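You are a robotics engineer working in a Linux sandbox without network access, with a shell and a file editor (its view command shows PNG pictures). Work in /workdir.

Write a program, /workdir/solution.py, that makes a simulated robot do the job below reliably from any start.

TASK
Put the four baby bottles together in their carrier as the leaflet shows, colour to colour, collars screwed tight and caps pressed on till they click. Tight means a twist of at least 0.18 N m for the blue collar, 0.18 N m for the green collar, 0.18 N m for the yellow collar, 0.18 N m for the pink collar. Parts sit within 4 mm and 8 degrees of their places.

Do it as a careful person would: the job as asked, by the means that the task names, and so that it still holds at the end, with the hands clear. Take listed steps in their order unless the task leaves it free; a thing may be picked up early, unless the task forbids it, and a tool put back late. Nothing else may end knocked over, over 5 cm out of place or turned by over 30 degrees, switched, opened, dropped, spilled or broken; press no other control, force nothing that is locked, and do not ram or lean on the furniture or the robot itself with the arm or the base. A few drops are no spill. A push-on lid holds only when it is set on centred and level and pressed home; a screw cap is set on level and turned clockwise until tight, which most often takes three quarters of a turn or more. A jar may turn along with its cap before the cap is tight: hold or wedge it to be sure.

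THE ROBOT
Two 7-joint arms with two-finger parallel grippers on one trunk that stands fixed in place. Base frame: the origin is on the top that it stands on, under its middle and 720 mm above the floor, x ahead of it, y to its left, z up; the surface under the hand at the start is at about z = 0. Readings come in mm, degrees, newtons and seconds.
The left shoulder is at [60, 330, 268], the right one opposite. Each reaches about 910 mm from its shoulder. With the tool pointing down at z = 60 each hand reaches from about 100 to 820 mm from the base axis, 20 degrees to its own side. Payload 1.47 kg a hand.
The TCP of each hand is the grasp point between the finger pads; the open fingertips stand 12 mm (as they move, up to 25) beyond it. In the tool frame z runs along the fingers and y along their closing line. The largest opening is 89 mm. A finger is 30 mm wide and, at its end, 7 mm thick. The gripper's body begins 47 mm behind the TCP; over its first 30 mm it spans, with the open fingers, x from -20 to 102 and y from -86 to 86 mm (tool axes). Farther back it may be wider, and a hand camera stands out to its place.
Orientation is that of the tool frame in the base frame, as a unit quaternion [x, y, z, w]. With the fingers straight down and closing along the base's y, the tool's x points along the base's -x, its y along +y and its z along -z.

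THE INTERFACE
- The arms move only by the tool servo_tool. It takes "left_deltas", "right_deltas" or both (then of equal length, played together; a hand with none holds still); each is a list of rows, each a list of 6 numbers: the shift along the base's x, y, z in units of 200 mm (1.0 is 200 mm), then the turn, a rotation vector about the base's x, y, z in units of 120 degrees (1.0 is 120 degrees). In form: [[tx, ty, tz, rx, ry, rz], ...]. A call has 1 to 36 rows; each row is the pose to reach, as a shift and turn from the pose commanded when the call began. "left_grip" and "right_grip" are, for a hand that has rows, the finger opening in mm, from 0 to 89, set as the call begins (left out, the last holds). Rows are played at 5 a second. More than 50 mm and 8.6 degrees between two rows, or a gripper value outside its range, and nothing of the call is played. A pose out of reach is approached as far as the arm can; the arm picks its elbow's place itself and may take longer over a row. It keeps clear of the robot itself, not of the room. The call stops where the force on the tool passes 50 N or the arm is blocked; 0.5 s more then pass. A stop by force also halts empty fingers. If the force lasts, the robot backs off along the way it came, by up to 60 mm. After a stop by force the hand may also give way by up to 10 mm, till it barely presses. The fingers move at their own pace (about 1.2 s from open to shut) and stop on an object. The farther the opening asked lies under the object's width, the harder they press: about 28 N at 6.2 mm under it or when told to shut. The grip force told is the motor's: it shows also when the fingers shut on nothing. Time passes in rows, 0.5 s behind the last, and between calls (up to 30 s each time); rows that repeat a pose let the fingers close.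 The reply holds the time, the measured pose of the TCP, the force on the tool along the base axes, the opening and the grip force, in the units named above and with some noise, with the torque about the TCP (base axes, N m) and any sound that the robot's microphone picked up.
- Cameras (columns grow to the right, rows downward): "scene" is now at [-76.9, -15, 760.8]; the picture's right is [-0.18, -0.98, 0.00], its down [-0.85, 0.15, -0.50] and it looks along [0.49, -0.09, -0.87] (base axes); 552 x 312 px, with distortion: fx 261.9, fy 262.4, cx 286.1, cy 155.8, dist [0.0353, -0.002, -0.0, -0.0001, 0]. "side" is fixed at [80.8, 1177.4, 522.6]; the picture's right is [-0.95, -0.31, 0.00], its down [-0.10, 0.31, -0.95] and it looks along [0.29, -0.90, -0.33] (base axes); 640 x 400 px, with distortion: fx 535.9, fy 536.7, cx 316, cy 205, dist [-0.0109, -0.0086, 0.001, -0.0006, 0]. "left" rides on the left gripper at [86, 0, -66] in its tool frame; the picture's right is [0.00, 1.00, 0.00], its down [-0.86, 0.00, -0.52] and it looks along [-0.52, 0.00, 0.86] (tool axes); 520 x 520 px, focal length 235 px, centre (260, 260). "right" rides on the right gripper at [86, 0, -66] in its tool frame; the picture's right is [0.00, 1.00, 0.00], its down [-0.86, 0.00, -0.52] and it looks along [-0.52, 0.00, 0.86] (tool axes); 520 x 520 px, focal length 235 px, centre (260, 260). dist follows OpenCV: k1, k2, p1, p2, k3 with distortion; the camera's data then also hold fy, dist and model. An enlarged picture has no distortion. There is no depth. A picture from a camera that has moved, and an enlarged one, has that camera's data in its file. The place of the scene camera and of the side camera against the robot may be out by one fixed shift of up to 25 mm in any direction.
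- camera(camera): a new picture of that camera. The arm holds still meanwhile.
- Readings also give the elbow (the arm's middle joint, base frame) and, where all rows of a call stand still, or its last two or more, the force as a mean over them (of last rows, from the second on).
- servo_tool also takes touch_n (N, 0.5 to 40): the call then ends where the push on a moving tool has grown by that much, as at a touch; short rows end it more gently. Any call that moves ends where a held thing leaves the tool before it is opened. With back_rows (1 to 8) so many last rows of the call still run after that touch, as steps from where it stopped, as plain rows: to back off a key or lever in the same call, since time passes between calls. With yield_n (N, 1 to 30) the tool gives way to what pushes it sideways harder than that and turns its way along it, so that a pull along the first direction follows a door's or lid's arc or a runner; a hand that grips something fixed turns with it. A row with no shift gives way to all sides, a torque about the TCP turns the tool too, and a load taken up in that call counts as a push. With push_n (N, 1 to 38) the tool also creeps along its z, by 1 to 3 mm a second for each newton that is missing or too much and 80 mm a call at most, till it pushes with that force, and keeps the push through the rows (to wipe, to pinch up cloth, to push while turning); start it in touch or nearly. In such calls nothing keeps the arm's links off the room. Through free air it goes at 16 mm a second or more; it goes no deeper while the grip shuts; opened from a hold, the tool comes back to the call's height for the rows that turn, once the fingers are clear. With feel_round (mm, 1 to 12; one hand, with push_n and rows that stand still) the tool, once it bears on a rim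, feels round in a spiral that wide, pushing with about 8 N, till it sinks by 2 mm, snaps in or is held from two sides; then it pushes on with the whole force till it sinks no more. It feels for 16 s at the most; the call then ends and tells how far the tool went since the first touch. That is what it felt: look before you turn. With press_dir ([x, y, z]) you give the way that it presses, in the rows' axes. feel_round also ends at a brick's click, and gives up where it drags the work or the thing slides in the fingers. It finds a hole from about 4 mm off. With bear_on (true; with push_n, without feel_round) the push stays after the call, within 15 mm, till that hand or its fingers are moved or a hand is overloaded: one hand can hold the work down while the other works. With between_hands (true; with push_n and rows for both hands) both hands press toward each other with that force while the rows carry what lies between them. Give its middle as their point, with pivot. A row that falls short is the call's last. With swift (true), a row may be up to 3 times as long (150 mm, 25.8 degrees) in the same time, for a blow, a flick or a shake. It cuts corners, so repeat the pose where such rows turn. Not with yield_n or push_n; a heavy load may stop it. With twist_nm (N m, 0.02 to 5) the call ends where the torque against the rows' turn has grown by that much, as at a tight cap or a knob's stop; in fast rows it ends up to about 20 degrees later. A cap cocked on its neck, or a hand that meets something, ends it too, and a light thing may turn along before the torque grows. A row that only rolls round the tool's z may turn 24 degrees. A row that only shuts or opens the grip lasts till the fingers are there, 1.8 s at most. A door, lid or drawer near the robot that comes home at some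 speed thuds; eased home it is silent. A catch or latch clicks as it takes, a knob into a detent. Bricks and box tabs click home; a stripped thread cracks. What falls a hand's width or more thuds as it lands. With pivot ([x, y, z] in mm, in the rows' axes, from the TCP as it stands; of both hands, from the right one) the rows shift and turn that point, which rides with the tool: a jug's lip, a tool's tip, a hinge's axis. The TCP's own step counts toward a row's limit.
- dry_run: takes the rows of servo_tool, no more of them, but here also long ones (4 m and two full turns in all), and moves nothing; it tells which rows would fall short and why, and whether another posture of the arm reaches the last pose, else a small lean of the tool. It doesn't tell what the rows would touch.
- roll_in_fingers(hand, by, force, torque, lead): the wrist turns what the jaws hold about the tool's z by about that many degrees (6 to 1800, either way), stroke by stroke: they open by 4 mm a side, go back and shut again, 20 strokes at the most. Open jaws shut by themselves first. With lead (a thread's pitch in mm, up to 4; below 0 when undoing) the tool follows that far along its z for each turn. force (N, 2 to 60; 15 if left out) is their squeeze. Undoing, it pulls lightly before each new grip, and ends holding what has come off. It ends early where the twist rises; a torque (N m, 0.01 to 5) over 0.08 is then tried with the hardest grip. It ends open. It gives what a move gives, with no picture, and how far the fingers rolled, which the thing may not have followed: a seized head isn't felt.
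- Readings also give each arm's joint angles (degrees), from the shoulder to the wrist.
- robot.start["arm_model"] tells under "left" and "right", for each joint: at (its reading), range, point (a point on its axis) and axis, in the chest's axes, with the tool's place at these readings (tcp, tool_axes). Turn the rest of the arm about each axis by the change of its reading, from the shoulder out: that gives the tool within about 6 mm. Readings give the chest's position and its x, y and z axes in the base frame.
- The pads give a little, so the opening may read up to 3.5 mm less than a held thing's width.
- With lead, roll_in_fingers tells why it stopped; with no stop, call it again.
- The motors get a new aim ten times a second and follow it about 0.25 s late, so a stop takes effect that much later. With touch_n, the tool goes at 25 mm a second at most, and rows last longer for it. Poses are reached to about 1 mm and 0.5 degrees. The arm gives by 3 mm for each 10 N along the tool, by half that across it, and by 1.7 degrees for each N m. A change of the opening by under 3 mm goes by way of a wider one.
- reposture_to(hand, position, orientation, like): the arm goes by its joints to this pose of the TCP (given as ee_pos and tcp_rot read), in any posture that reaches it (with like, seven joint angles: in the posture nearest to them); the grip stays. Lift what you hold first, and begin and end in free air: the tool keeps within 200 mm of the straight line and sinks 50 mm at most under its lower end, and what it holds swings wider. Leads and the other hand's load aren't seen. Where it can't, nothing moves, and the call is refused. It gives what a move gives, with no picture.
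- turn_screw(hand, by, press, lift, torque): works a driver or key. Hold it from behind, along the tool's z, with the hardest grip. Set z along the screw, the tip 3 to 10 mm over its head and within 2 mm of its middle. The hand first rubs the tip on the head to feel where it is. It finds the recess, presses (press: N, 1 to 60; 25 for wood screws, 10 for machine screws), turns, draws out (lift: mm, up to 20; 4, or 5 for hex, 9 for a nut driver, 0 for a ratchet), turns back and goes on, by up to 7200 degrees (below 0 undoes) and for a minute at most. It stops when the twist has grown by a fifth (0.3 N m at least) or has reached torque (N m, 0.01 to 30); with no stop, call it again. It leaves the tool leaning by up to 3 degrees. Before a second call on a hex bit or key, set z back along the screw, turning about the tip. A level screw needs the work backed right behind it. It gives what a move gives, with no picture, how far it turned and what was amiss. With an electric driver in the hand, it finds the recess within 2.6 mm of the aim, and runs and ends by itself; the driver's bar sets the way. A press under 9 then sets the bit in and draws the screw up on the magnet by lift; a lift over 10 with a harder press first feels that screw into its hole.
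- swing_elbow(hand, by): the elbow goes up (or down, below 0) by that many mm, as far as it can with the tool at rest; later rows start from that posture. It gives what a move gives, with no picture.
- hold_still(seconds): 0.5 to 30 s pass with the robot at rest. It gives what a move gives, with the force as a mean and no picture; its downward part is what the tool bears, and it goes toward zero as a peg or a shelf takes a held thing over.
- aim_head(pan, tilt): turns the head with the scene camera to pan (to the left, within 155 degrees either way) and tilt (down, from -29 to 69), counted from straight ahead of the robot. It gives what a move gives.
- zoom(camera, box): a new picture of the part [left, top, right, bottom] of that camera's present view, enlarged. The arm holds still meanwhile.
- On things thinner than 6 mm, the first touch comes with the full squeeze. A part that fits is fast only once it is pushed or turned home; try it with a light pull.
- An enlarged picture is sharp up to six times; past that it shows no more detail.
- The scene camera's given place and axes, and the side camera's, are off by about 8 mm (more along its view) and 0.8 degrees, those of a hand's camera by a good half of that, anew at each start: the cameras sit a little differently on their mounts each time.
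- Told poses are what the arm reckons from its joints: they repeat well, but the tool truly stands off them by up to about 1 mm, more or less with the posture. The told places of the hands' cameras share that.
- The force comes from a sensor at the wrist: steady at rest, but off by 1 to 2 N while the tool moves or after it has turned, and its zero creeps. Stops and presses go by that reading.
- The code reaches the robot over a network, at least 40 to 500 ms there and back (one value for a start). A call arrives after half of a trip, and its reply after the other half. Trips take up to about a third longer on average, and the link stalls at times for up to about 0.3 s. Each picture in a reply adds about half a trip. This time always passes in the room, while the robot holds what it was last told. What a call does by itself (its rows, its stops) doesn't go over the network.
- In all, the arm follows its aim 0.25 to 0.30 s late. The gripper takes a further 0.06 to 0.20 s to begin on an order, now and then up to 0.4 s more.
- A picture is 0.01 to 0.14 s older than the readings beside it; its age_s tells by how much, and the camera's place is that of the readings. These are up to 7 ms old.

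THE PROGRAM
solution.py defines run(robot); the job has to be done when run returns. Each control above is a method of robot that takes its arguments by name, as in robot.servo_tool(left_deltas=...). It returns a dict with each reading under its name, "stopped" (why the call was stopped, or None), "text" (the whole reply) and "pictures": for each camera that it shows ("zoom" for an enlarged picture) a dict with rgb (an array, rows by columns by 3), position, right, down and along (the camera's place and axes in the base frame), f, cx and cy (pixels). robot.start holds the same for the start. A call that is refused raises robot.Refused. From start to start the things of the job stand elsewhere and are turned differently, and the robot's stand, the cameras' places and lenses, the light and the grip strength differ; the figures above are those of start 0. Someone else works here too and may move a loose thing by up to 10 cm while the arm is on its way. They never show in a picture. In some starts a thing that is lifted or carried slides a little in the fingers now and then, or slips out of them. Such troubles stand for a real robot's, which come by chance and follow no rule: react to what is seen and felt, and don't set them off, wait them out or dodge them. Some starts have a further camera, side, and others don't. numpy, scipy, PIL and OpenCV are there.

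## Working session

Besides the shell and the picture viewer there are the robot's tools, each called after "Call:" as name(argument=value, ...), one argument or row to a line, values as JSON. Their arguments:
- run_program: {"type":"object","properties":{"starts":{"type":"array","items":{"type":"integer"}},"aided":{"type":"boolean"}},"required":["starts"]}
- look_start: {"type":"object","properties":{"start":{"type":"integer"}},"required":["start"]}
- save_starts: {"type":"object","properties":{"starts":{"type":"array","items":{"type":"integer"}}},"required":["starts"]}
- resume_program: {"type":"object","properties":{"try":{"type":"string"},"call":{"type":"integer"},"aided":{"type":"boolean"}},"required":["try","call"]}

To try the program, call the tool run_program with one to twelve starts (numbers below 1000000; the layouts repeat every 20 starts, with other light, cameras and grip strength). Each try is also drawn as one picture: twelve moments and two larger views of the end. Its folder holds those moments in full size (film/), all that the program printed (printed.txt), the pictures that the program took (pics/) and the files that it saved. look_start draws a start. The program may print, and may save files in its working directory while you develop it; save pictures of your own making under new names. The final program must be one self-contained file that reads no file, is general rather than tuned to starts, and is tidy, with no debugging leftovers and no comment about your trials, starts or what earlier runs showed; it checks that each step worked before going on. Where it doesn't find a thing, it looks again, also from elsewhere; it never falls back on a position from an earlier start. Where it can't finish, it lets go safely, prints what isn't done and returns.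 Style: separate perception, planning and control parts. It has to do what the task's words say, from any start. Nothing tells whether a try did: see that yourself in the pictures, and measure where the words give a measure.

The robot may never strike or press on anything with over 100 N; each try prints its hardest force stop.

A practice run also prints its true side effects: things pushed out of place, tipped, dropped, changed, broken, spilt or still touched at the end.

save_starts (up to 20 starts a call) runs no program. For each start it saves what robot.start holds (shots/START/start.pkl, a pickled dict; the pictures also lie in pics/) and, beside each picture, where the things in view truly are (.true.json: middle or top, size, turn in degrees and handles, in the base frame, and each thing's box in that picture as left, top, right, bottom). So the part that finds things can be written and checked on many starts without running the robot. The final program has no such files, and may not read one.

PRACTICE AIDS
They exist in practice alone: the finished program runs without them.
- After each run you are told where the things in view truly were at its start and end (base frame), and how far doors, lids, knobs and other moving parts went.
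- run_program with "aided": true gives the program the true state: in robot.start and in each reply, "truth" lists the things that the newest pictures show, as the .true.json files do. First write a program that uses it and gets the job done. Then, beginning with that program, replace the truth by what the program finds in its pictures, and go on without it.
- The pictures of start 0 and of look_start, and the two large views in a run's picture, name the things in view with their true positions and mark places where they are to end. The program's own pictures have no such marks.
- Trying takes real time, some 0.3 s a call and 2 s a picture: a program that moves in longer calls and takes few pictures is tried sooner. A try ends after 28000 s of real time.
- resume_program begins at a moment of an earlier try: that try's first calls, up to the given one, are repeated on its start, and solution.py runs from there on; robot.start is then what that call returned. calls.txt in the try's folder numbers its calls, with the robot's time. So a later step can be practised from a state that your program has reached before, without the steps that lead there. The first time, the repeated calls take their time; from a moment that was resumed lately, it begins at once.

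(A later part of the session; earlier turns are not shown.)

```bash
cd /workdir && ls && cat build.sh && cat src/a_models.py src/shapes.txt
```

```text
build.sh
built.py
exp
layouts.pkl
pics
runs
shots
solution.py
src
start0
tools.py
view
#!/bin/bash
cd /workdir
python - <<'PY'
import glob
t=''.join(open(f).read() for f in sorted(glob.glob('src/[a-z]_*.py')))
t=t.replace('#SHAPES\n',open('src/shapes.txt').read())
open('built.py','w').write(t.rstrip()+'\n')
PY
"""Assemble four baby bottles in their carrier: bottles, teats, collars, caps.

Sections: models of the things, perception, planning, control, the job.
Lengths are in mm, angles in degrees, places in the robot's base frame.
"""
from dataclasses import dataclass, field, replace

import cv2
import numpy as np
from scipy import ndimage
from scipy.spatial.transform import Rotation

# ======================================================================================
# Models of the things
# ======================================================================================

UP = np.array([0.0, 0.0, 1.0])
HANDS = ("left", "right")
COLOURS = ("blue", "green", "yellow", "pink")
PAINTS = COLOURS + ("amber",)
UNPAINTED = -1


def unit(v):
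    v = np.asarray(v, float)
    return v / np.maximum(np.linalg.norm(v, axis=-1, keepdims=True), 1e-9)


def angle_between(a, b):
    return float(np.degrees(np.arccos(np.clip(unit(a) @ unit(b), -1, 1))))


def about(axis, degrees):
    """Rotation matrix for a turn about an axis."""
    return Rotation.from_rotvec(unit(axis) * np.radians(degrees)).as_matrix()


def swing(a, b):
    """The smallest rotation that takes direction a to direction b."""
    axis = np.cross(a, b)
    if np.linalg.norm(axis) < 1e-6:
        axis = np.cross(a, np.eye(3)[np.argmin(np.abs(a))])
    return about(axis, angle_between(a, b))


def heading(degrees):
    return np.array([np.cos(np.radians(degrees)), np.sin(np.radians(degrees)), 0.0])


def box_distance(points, low, high):
    """Signed distance from points to an axis-aligned box."""
    out = np.maximum(np.asarray(low) - points, points - np.asarray(high))
    return np.linalg.norm(np.maximum(out, 0), axis=-1) + np.minimum(out.max(-1), 0)


@dataclass
class Edges:
    """Points on the edges that a camera should see of a body.

    inward leads from each point onto the painted side, where paint names one."""
    points: np.ndarray
    tangents: np.ndarray
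    inward: np.ndarray
    paint: np.ndarray

    def __getitem__(self, keep):
        return Edges(self.points[keep], self.tangents[keep], self.inward[keep], self.paint[keep])

    def moved(self, frame, origin):
        return Edges(self.points @ frame.T + origin, self.tangents @ frame.T, self.inward @ frame.T, self.paint)

    @staticmethod
    def join(pieces):
        return Edges(*(np.concatenate([getattr(p, name) for p in pieces])
                       for name in ("points", "tangents", "inward", "paint")))

    @staticmethod
    def line(start, end, spacing, inward=UP, paint=UNPAINTED):
        run = np.subtract(end, start)
        count = max(2, int(np.linalg.norm(run) / spacing))
        return Edges(start + np.outer((np.arange(count) + 0.5) / count, run), np.tile(unit(run), (count, 1)),
                     np.tile(inward, (count, 1)), np.full(count, paint))

    @staticmethod
    def polygon(corners, spacing, paint):
        return Edges.join([Edges.line(a, b, spacing, unit(corners.mean(0) - (a + b) / 2), paint)
                           for a, b in zip(corners, np.roll(corners, -1, 0))])

    @staticmethod
    def circle(radius, height, spacing):
        count = max(8, int(2 * np.pi * radius / spacing))
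        turn = (np.arange(count) + 0.5) * 2 * np.pi / count
        out = np.stack([np.cos(turn), np.sin(turn), np.zeros(count)], 1)
        return Edges(radius * out + height * UP, np.cross(UP, out), -out, np.full(count, UNPAINTED))


class Shape:
    """A body of revolution, given by (radius, height) pairs from its foot to its top."""

    def __init__(self, profile, painted=None, top_bore=0.0, foot_bore=0.0):
        self.profile = np.array([(foot_bore, 0.0), *profile, (top_bore, profile[-1][1])], float)
        self.radius, self.height = self.profile.max(0)
        self.painted = painted or (0.0, self.height)
        self.steps = np.diff(self.profile, axis=0)
        self.normals = unit(self.steps[:, ::-1] * [1, -1])
        middles = self.profile[:-1, 1] + self.steps[:, 1] / 2
        self.coloured = (middles >= self.painted[0]) & (middles <= self.painted[1])
        self.heights = self.profile[1:-1, 1] + 1e-4 * np.arange(len(profile))

    def radius_at(self, z):
        return np.interp(z, self.heights, self.profile[1:-1, 0])

    def contains(self, points, span=None, skin=0.5):
        low, high = span or (0.0, self.height)
        z = points[..., 2]
        inside = np.hypot(points[..., 0], points[..., 1]) < self.radius_at(z) - skin
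        return inside & (z > low + skin) & (z < high - skin)

    def distance(self, points):
        """Signed distance from points, in the shape's frame, to its solid."""
        flat = np.stack([np.hypot(points[:, 0], points[:, 1]), points[:, 2]], -1)
        starts = self.profile[:-1].copy()
        steps = self.steps.copy()
        starts[0, 0], steps[0, 0], steps[-1, 0] = 0.0, self.profile[1, 0], -self.profile[-2, 0]
        offset = flat[:, None] - starts
        along = np.clip((offset * steps).sum(-1) / (steps * steps).sum(-1), 0, 1)
        gap = np.linalg.norm(offset - along[..., None] * steps, axis=-1).min(1)
        return np.where(self.contains(points, skin=0.0), -gap, gap)

    def surface(self, around=12, spacing=10.0):
        """Points spread over the outside."""
        z = np.union1d(self.heights, np.arange(0, self.height, spacing))
        ring = np.array([heading(a) for a in np.arange(around) * 360 / around])
        return (self.radius_at(z)[:, None, None] * ring + z[:, None, None] * UP).reshape(-1, 3)

    def edges(self, eye, paint, spacing):
        """Outlines and creases as seen from eye, in the shape's frame."""
        edges = Edges.join([self._circles(eye, paint, spacing), self._flanks(eye, paint, spacing)])
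        sight = unit(eye - edges.points)[:, None] * np.geomspace(1.5, self.height + self.radius, 24)[:, None]
        hidden = self.contains(edges.points[:, None] + sight).any(1)
        backed = self.contains(edges.points[:, None] - sight, self.painted).any(1)
        on_rim = np.abs((edges.points[:, 2, None] - self.painted)).min(1) < 0.01
        inner = backed & ~(on_rim & (not self.coloured.all()))
        edges.paint = np.where(inner, UNPAINTED, edges.paint)
        return edges[~hidden]

    def _circles(self, eye, paint, spacing):
        pieces = []
        last = len(self.steps) - 1
        for j, (r, z) in enumerate(self.profile):
            if r == 0:
                continue
            circle = Edges.circle(r, z, spacing)
            points, out = circle.points, -circle.inward
            below, above = max(j - 1, 0), min(j, last)
            lit = [((self.normals[k, 0] * out + self.normals[k, 1] * UP) * unit(eye - points)).sum(1) > 0.03
                   for k in (below, above)]
            a, b = self.normals[below], self.normals[above]
            sharp = below == above or a @ b < 0.88 or self.coloured[below] != self.coloured[above]
            convex = a[0] * b[1] - a[1] * b[0] > 0
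            keep = (lit[0] & lit[1] & sharp) | ((lit[0] != lit[1]) & convex)
            tinted = [lit[0] & self.coloured[below], lit[1] & self.coloured[above]]
            step = unit(np.where(tinted[0][:, None], -self.steps[below], self.steps[above]))
            pieces.append(Edges(points, circle.tangents, step[:, :1] * out + step[:, 1:] * UP,
                                np.where(tinted[0] != tinted[1], paint, UNPAINTED))[keep])
        return Edges.join(pieces)

    def _flanks(self, eye, paint, spacing):
        pieces = [Edges(*np.zeros((3, 0, 3)), np.zeros(0, int))]
        bearing, reach = np.degrees(np.arctan2(eye[1], eye[0])), np.hypot(eye[0], eye[1])
        for (r, z), step, (nr, nz), coloured in zip(self.profile, self.steps, self.normals, self.coloured):
            count = int(round(np.linalg.norm(step) / spacing))
            graze = nr * r + nz * (z - eye[2])
            if count == 0 or abs(graze) >= nr * reach:
                continue
            along = (np.arange(count) + 0.5) / count
            for side in (-1, 1):
                out = heading(bearing + side * np.degrees(np.arccos(graze / (nr * reach))))
                line = step[0] * out + step[1] * UP
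                pieces.append(Edges(r * out + z * UP + np.outer(along, line), np.tile(unit(line), (count, 1)),
                                    np.tile(-nr * out - nz * UP, (count, 1)),
                                    np.full(count, paint if coloured else UNPAINTED)))
        return Edges.join(pieces)


#SHAPES


@dataclass(eq=False)
class Part:
    """A bottle, teat, collar or cap: where the middle of its foot is and where its axis points."""
    kind: str
    colour: str
    origin: np.ndarray
    axis: np.ndarray = field(default_factory=UP.copy)

    @property
    def name(self):
        return "teat" if self.kind == "teat" else f"{self.colour} {self.kind}"

    @property
    def shape(self):
        return SHAPES[self.kind]

    @property
    def frame(self):
        return swing(UP, self.axis)

    @property
    def middle(self):
        return self.at(self.shape.height / 2)

    @property
    def size(self):
        return np.hypot(self.shape.radius, self.shape.height / 2)

    @property
    def tilt(self):
        return angle_between(self.axis, UP)

    @property
    def lowest(self):
        r, z = self.shape.profile.T
        return self.origin[2] + (z * self.axis[2] - r * np.hypot(*self.axis[:2])).min()

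    def at(self, height):
        return self.origin + height * self.axis

    def moved(self, rotation, shift):
        return replace(self, origin=rotation @ self.origin + shift, axis=rotation @ self.axis)

    def surface(self):
        return self.shape.surface() @ self.frame.T + self.origin

    def contains(self, points):
        return self.shape.contains((points - self.origin) @ self.frame)

    def distance(self, points):
        return self.shape.distance((points - self.origin) @ self.frame)

    def edges(self, eye, spacing):
        frame = self.frame
        return self.shape.edges((eye - self.origin) @ frame, PAINTS.index(self.colour), spacing).moved(frame, self.origin)


@dataclass(eq=False)
class Carrier:
    """The plate with its row of wells; its x runs along the row, its y toward the labels."""
    origin: np.ndarray
    frame: np.ndarray
    colours: tuple

    FLOOR = 8.0
    PITCH = 80.0
    PLATE = np.array([[-165.0, -42.0, 0.0], [165.0, 48.0, 8.0]])
    LABEL = np.array([[-21.8, 34.1, 8.1], [21.8, 34.1, 8.1], [21.8, 44.8, 8.1], [-21.8, 44.8, 8.1]])
    BORE = (26.4, 20.0)
    size = 175.0

    @property
    def middle(self):
        return self.origin + self.FLOOR * UP

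    def _slot(self, colour):
        return np.array([(self.colours.index(colour) - 1.5) * self.PITCH, 0.0, self.FLOOR])

    def well(self, colour):
        """The middle of that well's floor."""
        return self.origin + self.frame @ self._slot(colour)

    def moved(self, rotation, shift):
        return replace(self, origin=rotation @ self.origin + shift, frame=rotation @ self.frame)

    def _from_nearest_well(self, points):
        local = (points - self.origin) @ self.frame - self.FLOOR * UP
        local[..., 0] -= (np.clip(np.round(local[..., 0] / self.PITCH + 1.5), 0, 3) - 1.5) * self.PITCH
        return local

    def contains(self, points):
        return WELL.contains(self._from_nearest_well(points))

    def distance(self, points):
        plate = box_distance((points - self.origin) @ self.frame, *self.PLATE)
        return np.minimum(plate, WELL.distance(self._from_nearest_well(points)))

    def edges(self, eye, spacing):
        local = (eye - self.origin) @ self.frame
        pieces = []
        for colour in self.colours:
            slot, paint = self._slot(colour), PAINTS.index(colour)
            ring = WELL.edges(local - slot, paint, spacing)
            pieces.append(ring[ring.paint != UNPAINTED].moved(np.eye(3), slot))
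            pieces.append(Edges.polygon(self.LABEL + [slot[0], 0, 0], spacing, paint))
        edges = Edges.join(pieces).moved(self.frame, self.origin)
        bores = [Edges.circle(*self.BORE, spacing).moved(self.frame, self.well(colour)) for colour in self.colours]
        return Edges.join([edges[~blocked(edges.points, eye, [self])], *bores])


def blocked(points, eye, bodies):
    """Which of the points the bodies hide from eye."""
    hidden = np.zeros(len(points), bool)
    sight = unit(eye - points)
    for body in bodies:
        nearest = ((body.middle - points) * sight).sum(1)
        passing = np.linalg.norm(points + nearest[:, None] * sight - body.middle, axis=1)
        ask = (passing < body.size) & (nearest > -body.size) & ~hidden
        if ask.any():
            start = np.maximum(nearest[ask] - body.size, 2.0)
            along = start[:, None] + np.linspace(0, min(2 * body.size, 130), 28)
            hidden[ask] = body.contains(points[ask, None] + along[..., None] * sight[ask, None]).any(1)
    return hidden


def finger_reach(opening):
    """How far the fingertips stand beyond the TCP: they swing forward as they close."""
    return 12 + np.sqrt(55 ** 2 - (35.465 - (88.9 - opening) / 2) ** 2) - 42.04


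def gripper_boxes(opening):
    """The hand as boxes (low corner, high corner) in the tool frame."""
    pad, tip = opening / 2, finger_reach(opening)
    elbow = 66 + 0.23 * opening
    finger = [((-15, pad, tip - 10), (15, pad + 7, tip)),
              ((-15, pad, tip - 38), (15, pad + 13.5, tip - 10)),
              ((-17, pad + 2, tip - 56), (17, pad + 21, tip - 38)),
              ((-19, 15, tip - 66), (19, (pad + 21 + elbow) / 2, tip - 52)),
              ((-19, 15, tip - 96), (19, elbow, tip - 66))]
    mirrored = [((lo[0], -hi[1], lo[2]), (hi[0], -lo[1], hi[2])) for lo, hi in finger]
    body = [((-22, -50, -75), (22, 50, -47)), ((-37, -50, -150), (37, 50, -75)),
            ((-56, -30, -122), (-37, 30, -83)), ((37, -24, -135), (108, 24, -62))]
    return np.array(finger + mirrored + body, float)


@dataclass
class Fingers:
    """The free edges of the two pads, which the hand's own camera sees."""
    tool: tuple
    opening: float

    @property
    def middle(self):
        return self.tool[0]

    def edges(self, eye, spacing):
        tip = finger_reach(self.opening) + TIP0
        lines = [line for pad in (-self.opening / 2-PAD0, self.opening / 2+PAD0) for line in (
            Edges.line([11, pad, tip], [-12, pad, tip], spacing / 2),
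            Edges.line([X0, pad, tip - 3], [X0, pad, tip - 28], spacing / 2))]
        return Edges.join(lines).moved(self.tool[1], self.tool[0])
TIP0,PAD0,X0=0,0,-15

SHAPES = {
    "bottle": Shape([(23.5, 0), (25.5, 3), (26.0, 5), (26.0, 75), (25.0, 76), (25.0, 84), (18.0, 95), (18.0, 110)],
                    painted=(0, 76), top_bore=16.0),
    "teat": Shape([(12.5, 0), (14.0, 3), (14.0, 7), (17.5, 7), (17.5, 10), (13.8, 10), (13.5, 20), (10.5, 26),
                   (5.0, 31), (5.8, 39), (4.2, 44)]),
    "collar": Shape([(24.7, 0), (24.7, 13.5), (21.8, 13.5), (21.8, 18), (20.7, 19.5)], top_bore=14.5, foot_bore=20.0),
    "cap": Shape([(25.0, 0), (25.0, 26), (21.5, 37), (14.5, 46)], foot_bore=22.0),
}
WELL = Shape([(31.0, 0), (31.0, 8.3), (31.0, 19.1), (31.0, 22)], painted=(8.3, 19.1), top_bore=28.4)
```

```bash
cd /workdir && cat src/b_fit.py src/c_find.py
```

```text
# ======================================================================================
# Perception
# ======================================================================================


def soft_step(x, width):
    return np.clip(0.5 + x / (2 * width), 0, 1)


def tones(rgb):
    """Log brightness, redness and yellowness of each pixel."""
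    r, g, b = np.log(cv2.GaussianBlur(rgb.astype(np.float32), (0, 0), 0.6) + 6).transpose(2, 0, 1)
    return np.dstack([(r + g + b) / 3, r - g, (r + g) / 2 - b])


def wood_tone(pictures):
    """The table's colour in a camera's pictures, against which all other colours are judged."""
    chroma = np.concatenate([tones(p["rgb"])[:300:3, ::3, 1:].reshape(-1, 2) for p in pictures])
    red, yellow = chroma.T
    return np.median(chroma[(red > 0.1) & (red < 0.55) & (yellow > 0.25) & (yellow < 0.95)], 0)


def paint_shares(chroma):
    """How surely each pixel has each paint, from its redness and yellowness over the wood's."""
    red, yellow = chroma[..., 0], chroma[..., 1]
    off_grey = red - 0.52 * yellow
    rich = soft_step(yellow - 0.19, 0.1)
    reddish = soft_step(red - 0.17 * yellow + 0.005, 0.04)
    return np.dstack([
        soft_step(-0.6 * red - 0.8 * yellow - 0.69, 0.13) * soft_step(-yellow - 0.5, 0.08),
        soft_step(-off_grey - 0.22, 0.12) * soft_step(yellow + 0.5, 0.08) * soft_step(-red - 0.2, 0.06),
        rich * (1 - reddish) * soft_step(red + 0.25, 0.05),
        soft_step(off_grey - 0.19, 0.1) * soft_step(-yellow - 0.02, 0.07),
        rich * reddish * soft_step(0.12 + 0.3 * yellow - red, 0.05)]).astype(np.float32)


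def camera_axes(picture):
    return Rotation.from_matrix(np.array([picture["right"], picture["down"], picture["along"]]).T).as_matrix()


class Lens:
    """One hand's camera: how it rides on the tool, how far it is off that, and its colour cast."""

    def __init__(self, picture, tool):
        position, rotation = tool
        self.place = (np.array(picture["position"]) - position) @ rotation
        self.axes = rotation.T @ camera_axes(picture)
        self.error = np.zeros(6)
        self.wood = wood_tone([picture])

    def on(self, tool):
        """The camera's place and axes for a pose of the tool."""
        position, rotation = tool
        eye = position + rotation @ (self.place + self.axes @ self.error[:3])
        return eye, rotation @ self.axes @ Rotation.from_rotvec(self.error[3:]).as_matrix()


class View:
    """A picture from a hand camera, with the means to go between it and the room."""

    def __init__(self, picture, lens, tcp, opening):
        self.picture, self.lens, self.opening = picture, lens, opening
        self.tool = (np.array(tcp, float), camera_axes(picture) @ lens.axes.T)
        self.focal = picture["f"]
        self.centre = np.array([picture["cx"], picture["cy"]]) - 0.5
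        self.extent = np.array(picture["rgb"].shape[1::-1])
        self.recolour()
        self.remount()

    def recolour(self):
        """Take over the lens's present colour cast."""
        self.tones = tones(self.picture["rgb"])
        self.tones[..., 1:] -= self.lens.wood
        self.paints = paint_shares(self.tones[..., 1:])

    def remount(self):
        """Take over the lens's present correction."""
        self.eye, self.axes = self.lens.on(self.tool)
        self.open = self._unobstructed()

    def _unobstructed(self):
        mask = np.ones(self.extent[::-1], np.uint8)
        position, rotation = self.tool
        pick = np.array(np.meshgrid([0, 1], [0, 1], [0, 1])).reshape(3, -1).T
        for low, high in gripper_boxes(self.opening)[:-3]:
            corners = np.where(pick, high + 0.7, low - 0.7) @ rotation.T + position
            if self.depth(corners).min() > 3:
                hull = cv2.convexHull(np.clip(self.project(corners), -2e4, 2e4).astype(np.int32))
                cv2.fillConvexPoly(mask, hull, 0)
        return mask

    def depth(self, points):
        return (points - self.eye) @ self.axes[:, 2]

    def project(self, points):
        local = (points - self.eye) @ self.axes
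        depth = local[..., 2:]
        return np.where(depth > 1, self.centre + self.focal * local[..., :2] / np.maximum(depth, 1), -1e4)

    def sample(self, image, pixels, smooth=True):
        grid = pixels.reshape(-1, pixels.shape[-2], 2).astype(np.float32)
        mode = cv2.INTER_LINEAR if smooth else cv2.INTER_NEAREST
        layers = image.reshape(*image.shape[:2], -1)
        found = [cv2.remap(np.ascontiguousarray(layers[..., k:k + 4]), grid, None, mode).reshape(*grid.shape[:2], -1)
                 for k in range(0, layers.shape[2], 4)]
        return np.concatenate(found, -1).reshape(pixels.shape[:-1] + image.shape[2:])

    def sees(self, points):
        return self.sample(self.open, self.project(points), smooth=False) > 0


@dataclass
class Scan:
    """How much like each predicted edge the picture looks, at a row of offsets across it."""
    view: View
    points: np.ndarray
    gradients: np.ndarray
    offsets: np.ndarray
    response: np.ndarray
    painted: np.ndarray
    contrast: np.ndarray

    REACH = 9
    BAND = 2


def scan_edges(view, body, others, step):
    """Search the picture across the body's visible edges, in steps of so many mm."""
    distance = np.linalg.norm(body.middle - view.eye)
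    if view.depth(body.middle) < 0.3 * distance:
        return None
    step = max(step, 0.6 * view.depth(body.middle) / view.focal)
    edges = body.edges(view.eye, float(np.clip(2.5 * step, 2.5, 5.0)))
    clear = np.ones_like(view.open) if isinstance(body, Fingers) else view.open
    edges = edges[view.sample(clear, view.project(edges.points), smooth=False) > 0]
    edges = edges[~blocked(edges.points, view.eye, others)]
    if len(edges.points) < 8:
        return None
    pixels = view.project(edges.points)
    across = unit(view.project(edges.points + 0.1 * edges.tangents) - pixels)[:, ::-1] * [1, -1]
    inward = ((view.project(edges.points + 0.1 * edges.inward) - pixels) * across).sum(1)
    across *= np.where(inward > 0, -1, 1)[:, None]
    local = (edges.points - view.eye) @ view.axes
    gradients = np.c_[across, -(across * local[:, :2]).sum(1) / local[:, 2]] @ view.axes.T
    ticks = np.arange(-Scan.REACH - Scan.BAND, Scan.REACH + Scan.BAND + 1) * step
    line = pixels[:, None] + (across * view.focal / local[:, 2:])[:, None] * ticks[:, None]

    def jump(values):
        count, band = 2 * Scan.REACH + 1, Scan.BAND
        return sum(values[:, k:k + count] - values[:, band + 1 + k:band + 1 + k + count] for k in range(band)) / band

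    painted = edges.paint != UNPAINTED
    share = np.take_along_axis(view.sample(view.paints, line), edges.paint[:, None, None], 2)[..., 0]
    contrast = jump(share) * painted[:, None]
    change = np.linalg.norm(jump(view.sample(view.tones, line)) * [1.0, 2.0, 1.6], axis=2)
    change = change / (change + 0.25)
    inside = ndimage.uniform_filter1d(share, 3, axis=1)[:, :2 * Scan.REACH + 1]
    response = np.where(painted[:, None], change * (0.25 + 0.75 * inside) + 0.8 * contrast, 0.7 * change)
    clear = ndimage.minimum_filter1d(view.sample(clear, line, smooth=False), 2 * Scan.BAND + 1, axis=1)
    response = np.maximum(response, 0) * clear[:, Scan.BAND:-Scan.BAND]
    return Scan(view, edges.points, gradients, ticks[Scan.BAND:-Scan.BAND], response, painted, contrast)


def match_edges(scan, expected, window):
    """The offset of the best edge near the expected one, and the weight it deserves."""
    step = scan.offsets[1] - scan.offsets[0]
    nearness = np.exp(-0.5 * ((scan.offsets - expected[:, None]) / (window * step)) ** 2)
    padded = np.pad(scan.response, ((0, 0), (1, 1)), constant_values=np.inf)
    peaks = (scan.response >= padded[:, :-2]) & (scan.response > padded[:, 2:])
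    rating = scan.response * peaks * nearness
    best = np.clip(rating.argmax(1), 1, len(scan.offsets) - 2)
    rows = np.arange(len(best))
    before, peak, after = (scan.response[rows, best + k] for k in (-1, 0, 1))
    found = scan.offsets[best] + step * np.clip(0.5 * (after - before) / (2 * peak - before - after + 1e-6), -1, 1)
    weight = np.minimum(rating[rows, best], 0.8) / (1 + ((found - expected) / (0.5 * window * step)) ** 2)
    return found, weight / (2.5 * step) ** 2


def solve_edges(scans, jacobians, stiffness, pull):
    """The small motion that lays the predicted edges on the seen ones, against a Gaussian prior."""
    motion = np.zeros(len(pull))
    for window in (7, 5, 3.5, 2.5, 2, 2):
        normal, target = stiffness.copy(), stiffness @ pull
        for scan, jacobian in zip(scans, jacobians):
            found, weight = match_edges(scan, jacobian @ motion, window)
            normal += (jacobian.T * weight) @ jacobian
            target += (jacobian.T * weight) @ found
        motion = np.linalg.solve(normal, target)
    return motion


def motion_jacobian(scan, pivot):
    return np.c_[scan.gradients, np.cross(scan.points - pivot, scan.gradients)]


def looseness(shift, turn, frame=np.eye(3)):
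    """A prior's stiffness from how far (mm, degrees) a body may be off along and about frame's axes."""
    stiffness = np.zeros((6, 6))
    stiffness[:3, :3] = frame / np.broadcast_to(shift, 3) ** 2 @ frame.T
    stiffness[3:, 3:] = frame / np.radians(np.broadcast_to(turn, 3)) ** 2 @ frame.T
    return stiffness


def nudged(body, motion):
    """The body after a small shift and a turn about its middle."""
    rotation = Rotation.from_rotvec(motion[3:]).as_matrix()
    return body.moved(rotation, body.middle + motion[:3] - rotation @ body.middle)


def fit_body(views, body, others, stiffness, steps):
    """Move the body till its edges lie on those in the pictures, searching ever more finely."""
    total = np.zeros(6)
    for step in steps:
        scans = [s for s in (scan_edges(v, body, others, step) for v in views) if s]
        if not scans:
            break
        motion = solve_edges(scans, [motion_jacobian(s, body.middle) for s in scans], stiffness, -total)
        body = nudged(body, motion)
        total += motion
    return body


class TableGrid:
    """Cells over the part of the table that the arms can reach."""
    CELL = 4.0
    X = np.arange(-120.0, 800.0, CELL)
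    Y = np.arange(-900.0, 860.0, CELL)

    @classmethod
    def points(cls, height):
        x, y = np.meshgrid(cls.X, cls.Y, indexing="ij")
        return np.dstack([x, y, np.full_like(x, height)])

    @classmethod
    def mosaic(cls, views, layer, height):
        """An image layer of the views, laid on a level plane and averaged over those that see each cell."""
        points = cls.points(height)
        total, count = 0.0, 1e-6
        for view in views:
            pixels = view.project(points)
            sight = view.eye - points
            weight = view.sample(view.open, pixels, smooth=False) * unit(sight)[..., 2].clip(0) ** 2
            total, count = total + view.sample(layer(view), pixels) * weight[..., None], count + weight
        return total / count[..., None]

    @classmethod
    def peaks(cls, image, height, least, most):
        image = cv2.GaussianBlur(image.astype(np.float32), (0, 0), 1.8)
        rows, columns = np.nonzero((image == ndimage.maximum_filter(image, 9)) & (image > least))
        order = np.argsort(-image[rows, columns])[:most]
        return [np.array([cls.X[rows[k]], cls.Y[columns[k]], height]) for k in order]

    @classmethod
    def lookup(cls, image, points):
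        rows = np.clip(np.round((points[..., 0] - cls.X[0]) / cls.CELL).astype(int), 0, len(cls.X) - 1)
        columns = np.clip(np.round((points[..., 1] - cls.Y[0]) / cls.CELL).astype(int), 0, len(cls.Y) - 1)
        return image[rows, columns]


@dataclass
class Evidence:
    """How well a body's edges agree with the pictures.

    outline: how cleanly its paint ends where it should; creases: the share of its other edges that are there."""
    outline: float = 0.0
    creases: float = 0.0
    points: int = 0

    @property
    def score(self):
        return 0.75 * self.outline + 0.25 * self.creases


def weigh(views, body, others, step):
    scans = [s for s in (scan_edges(v, body, others, step) for v in views) if s]
    if not scans:
        return Evidence()
    near = slice(Scan.REACH - 1, Scan.REACH + 2)
    painted = np.concatenate([s.painted for s in scans])
    contrast = np.concatenate([s.contrast[:, near].max(1) for s in scans])
    response = np.concatenate([s.response for s in scans])
    sharp = (response[:, near].max(1) > 0.1) & (np.abs(response[:, 5:-5].argmax(1) + 5 - Scan.REACH) <= 1)
    return Evidence(float(contrast[painted].sum() / (painted.sum() + 3)),
                    float(sharp[~painted].sum() / ((~painted).sum() + 3)), int(painted.sum()))


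ON_TABLE = looseness([20, 20, 0.05], [0.05, 0.05, 10])


def guess_carriers(view):
    """Places where the picture shows four differently coloured labels in a row."""
    paints = TableGrid.mosaic([view], lambda v: v.paints[..., :4], Carrier.FLOOR).astype(np.float32)
    blurred = cv2.GaussianBlur(paints, (0, 0), 1.0)
    spots = [p for k in range(4) for p in TableGrid.peaks(paints[..., k], Carrier.FLOOR, 0.2, 25)]
    for first in spots:
        for second in spots:
            gaps = np.linalg.norm(second - first) / Carrier.PITCH
            if abs(gaps - 3) > 0.3:
                continue
            row, middle = unit(second - first), (first + second) / 2
            shares = TableGrid.lookup(blurred, middle + np.outer(np.arange(-1.5, 2) * Carrier.PITCH, row))
            if len(set(shares.argmax(1))) == 4 and shares.max(1).min() > 0.25:
                frame = np.c_[row, np.cross(UP, row), UP]
                yield Carrier(middle - frame @ Carrier.LABEL.mean(0), frame, tuple(COLOURS[k] for k in shares.argmax(1)))


def find_carrier(views, others=()):
    """The carrier as the picture that shows it best has it, or None."""
    best, least = None, 0.35
    for view in views:
        for guess in guess_carriers(view):
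            carrier = fit_body([view], guess, others, looseness([20, 20, 4], [0.5, 0.5, 10]), (2.0, 1.5, 1.0))
            score = weigh([view], carrier, others, 2.0).score
            if score > least:
                best, least = carrier, score
    if best is None:
        return None
    row = unit(best.frame[:, 0] * [1, 1, 0])
    return replace(best, origin=best.origin * [1, 1, 0], frame=np.c_[row, np.cross(UP, row), UP])


def calibrate(views, carrier, others):
    """Correct the cameras' mounts, and the carrier's place, from pictures of it taken from several sides."""
    lenses = list({id(v.lens): v.lens for v in views}.values())
    stiffness = np.zeros((6 + 6 * len(lenses),) * 2)
    stiffness[:6, :6] = ON_TABLE
    for k in range(6, len(stiffness), 6):
        stiffness[k:k + 6, k:k + 6] = looseness(4.0, 0.5)
    for step in (2.0, 1.4, 1.0, 0.6, 0.4, 0.4):
        scans = [s for s in (scan_edges(v, carrier, others, step) for v in views) if s]
        jacobians = []
        for scan in scans:
            view = scan.view
            column = 6 + 6 * [id(lens) for lens in lenses].index(id(view.lens))
            jacobian = np.zeros((len(scan.points), len(stiffness)))
            jacobian[:, :6] = motion_jacobian(scan, carrier.middle)
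            jacobian[:, column:column + 6] = -motion_jacobian(scan, view.eye) @ np.kron(np.eye(2), view.axes)
            jacobians.append(jacobian)
        motion = solve_edges(scans, jacobians, stiffness, -np.r_[np.zeros(6), *[lens.error for lens in lenses]])
        carrier = nudged(carrier, motion[:6])
        for lens, change in zip(lenses, motion[6:].reshape(-1, 6)):
            lens.error = lens.error + change
        for view in views:
            view.remount()
    return carrier
```

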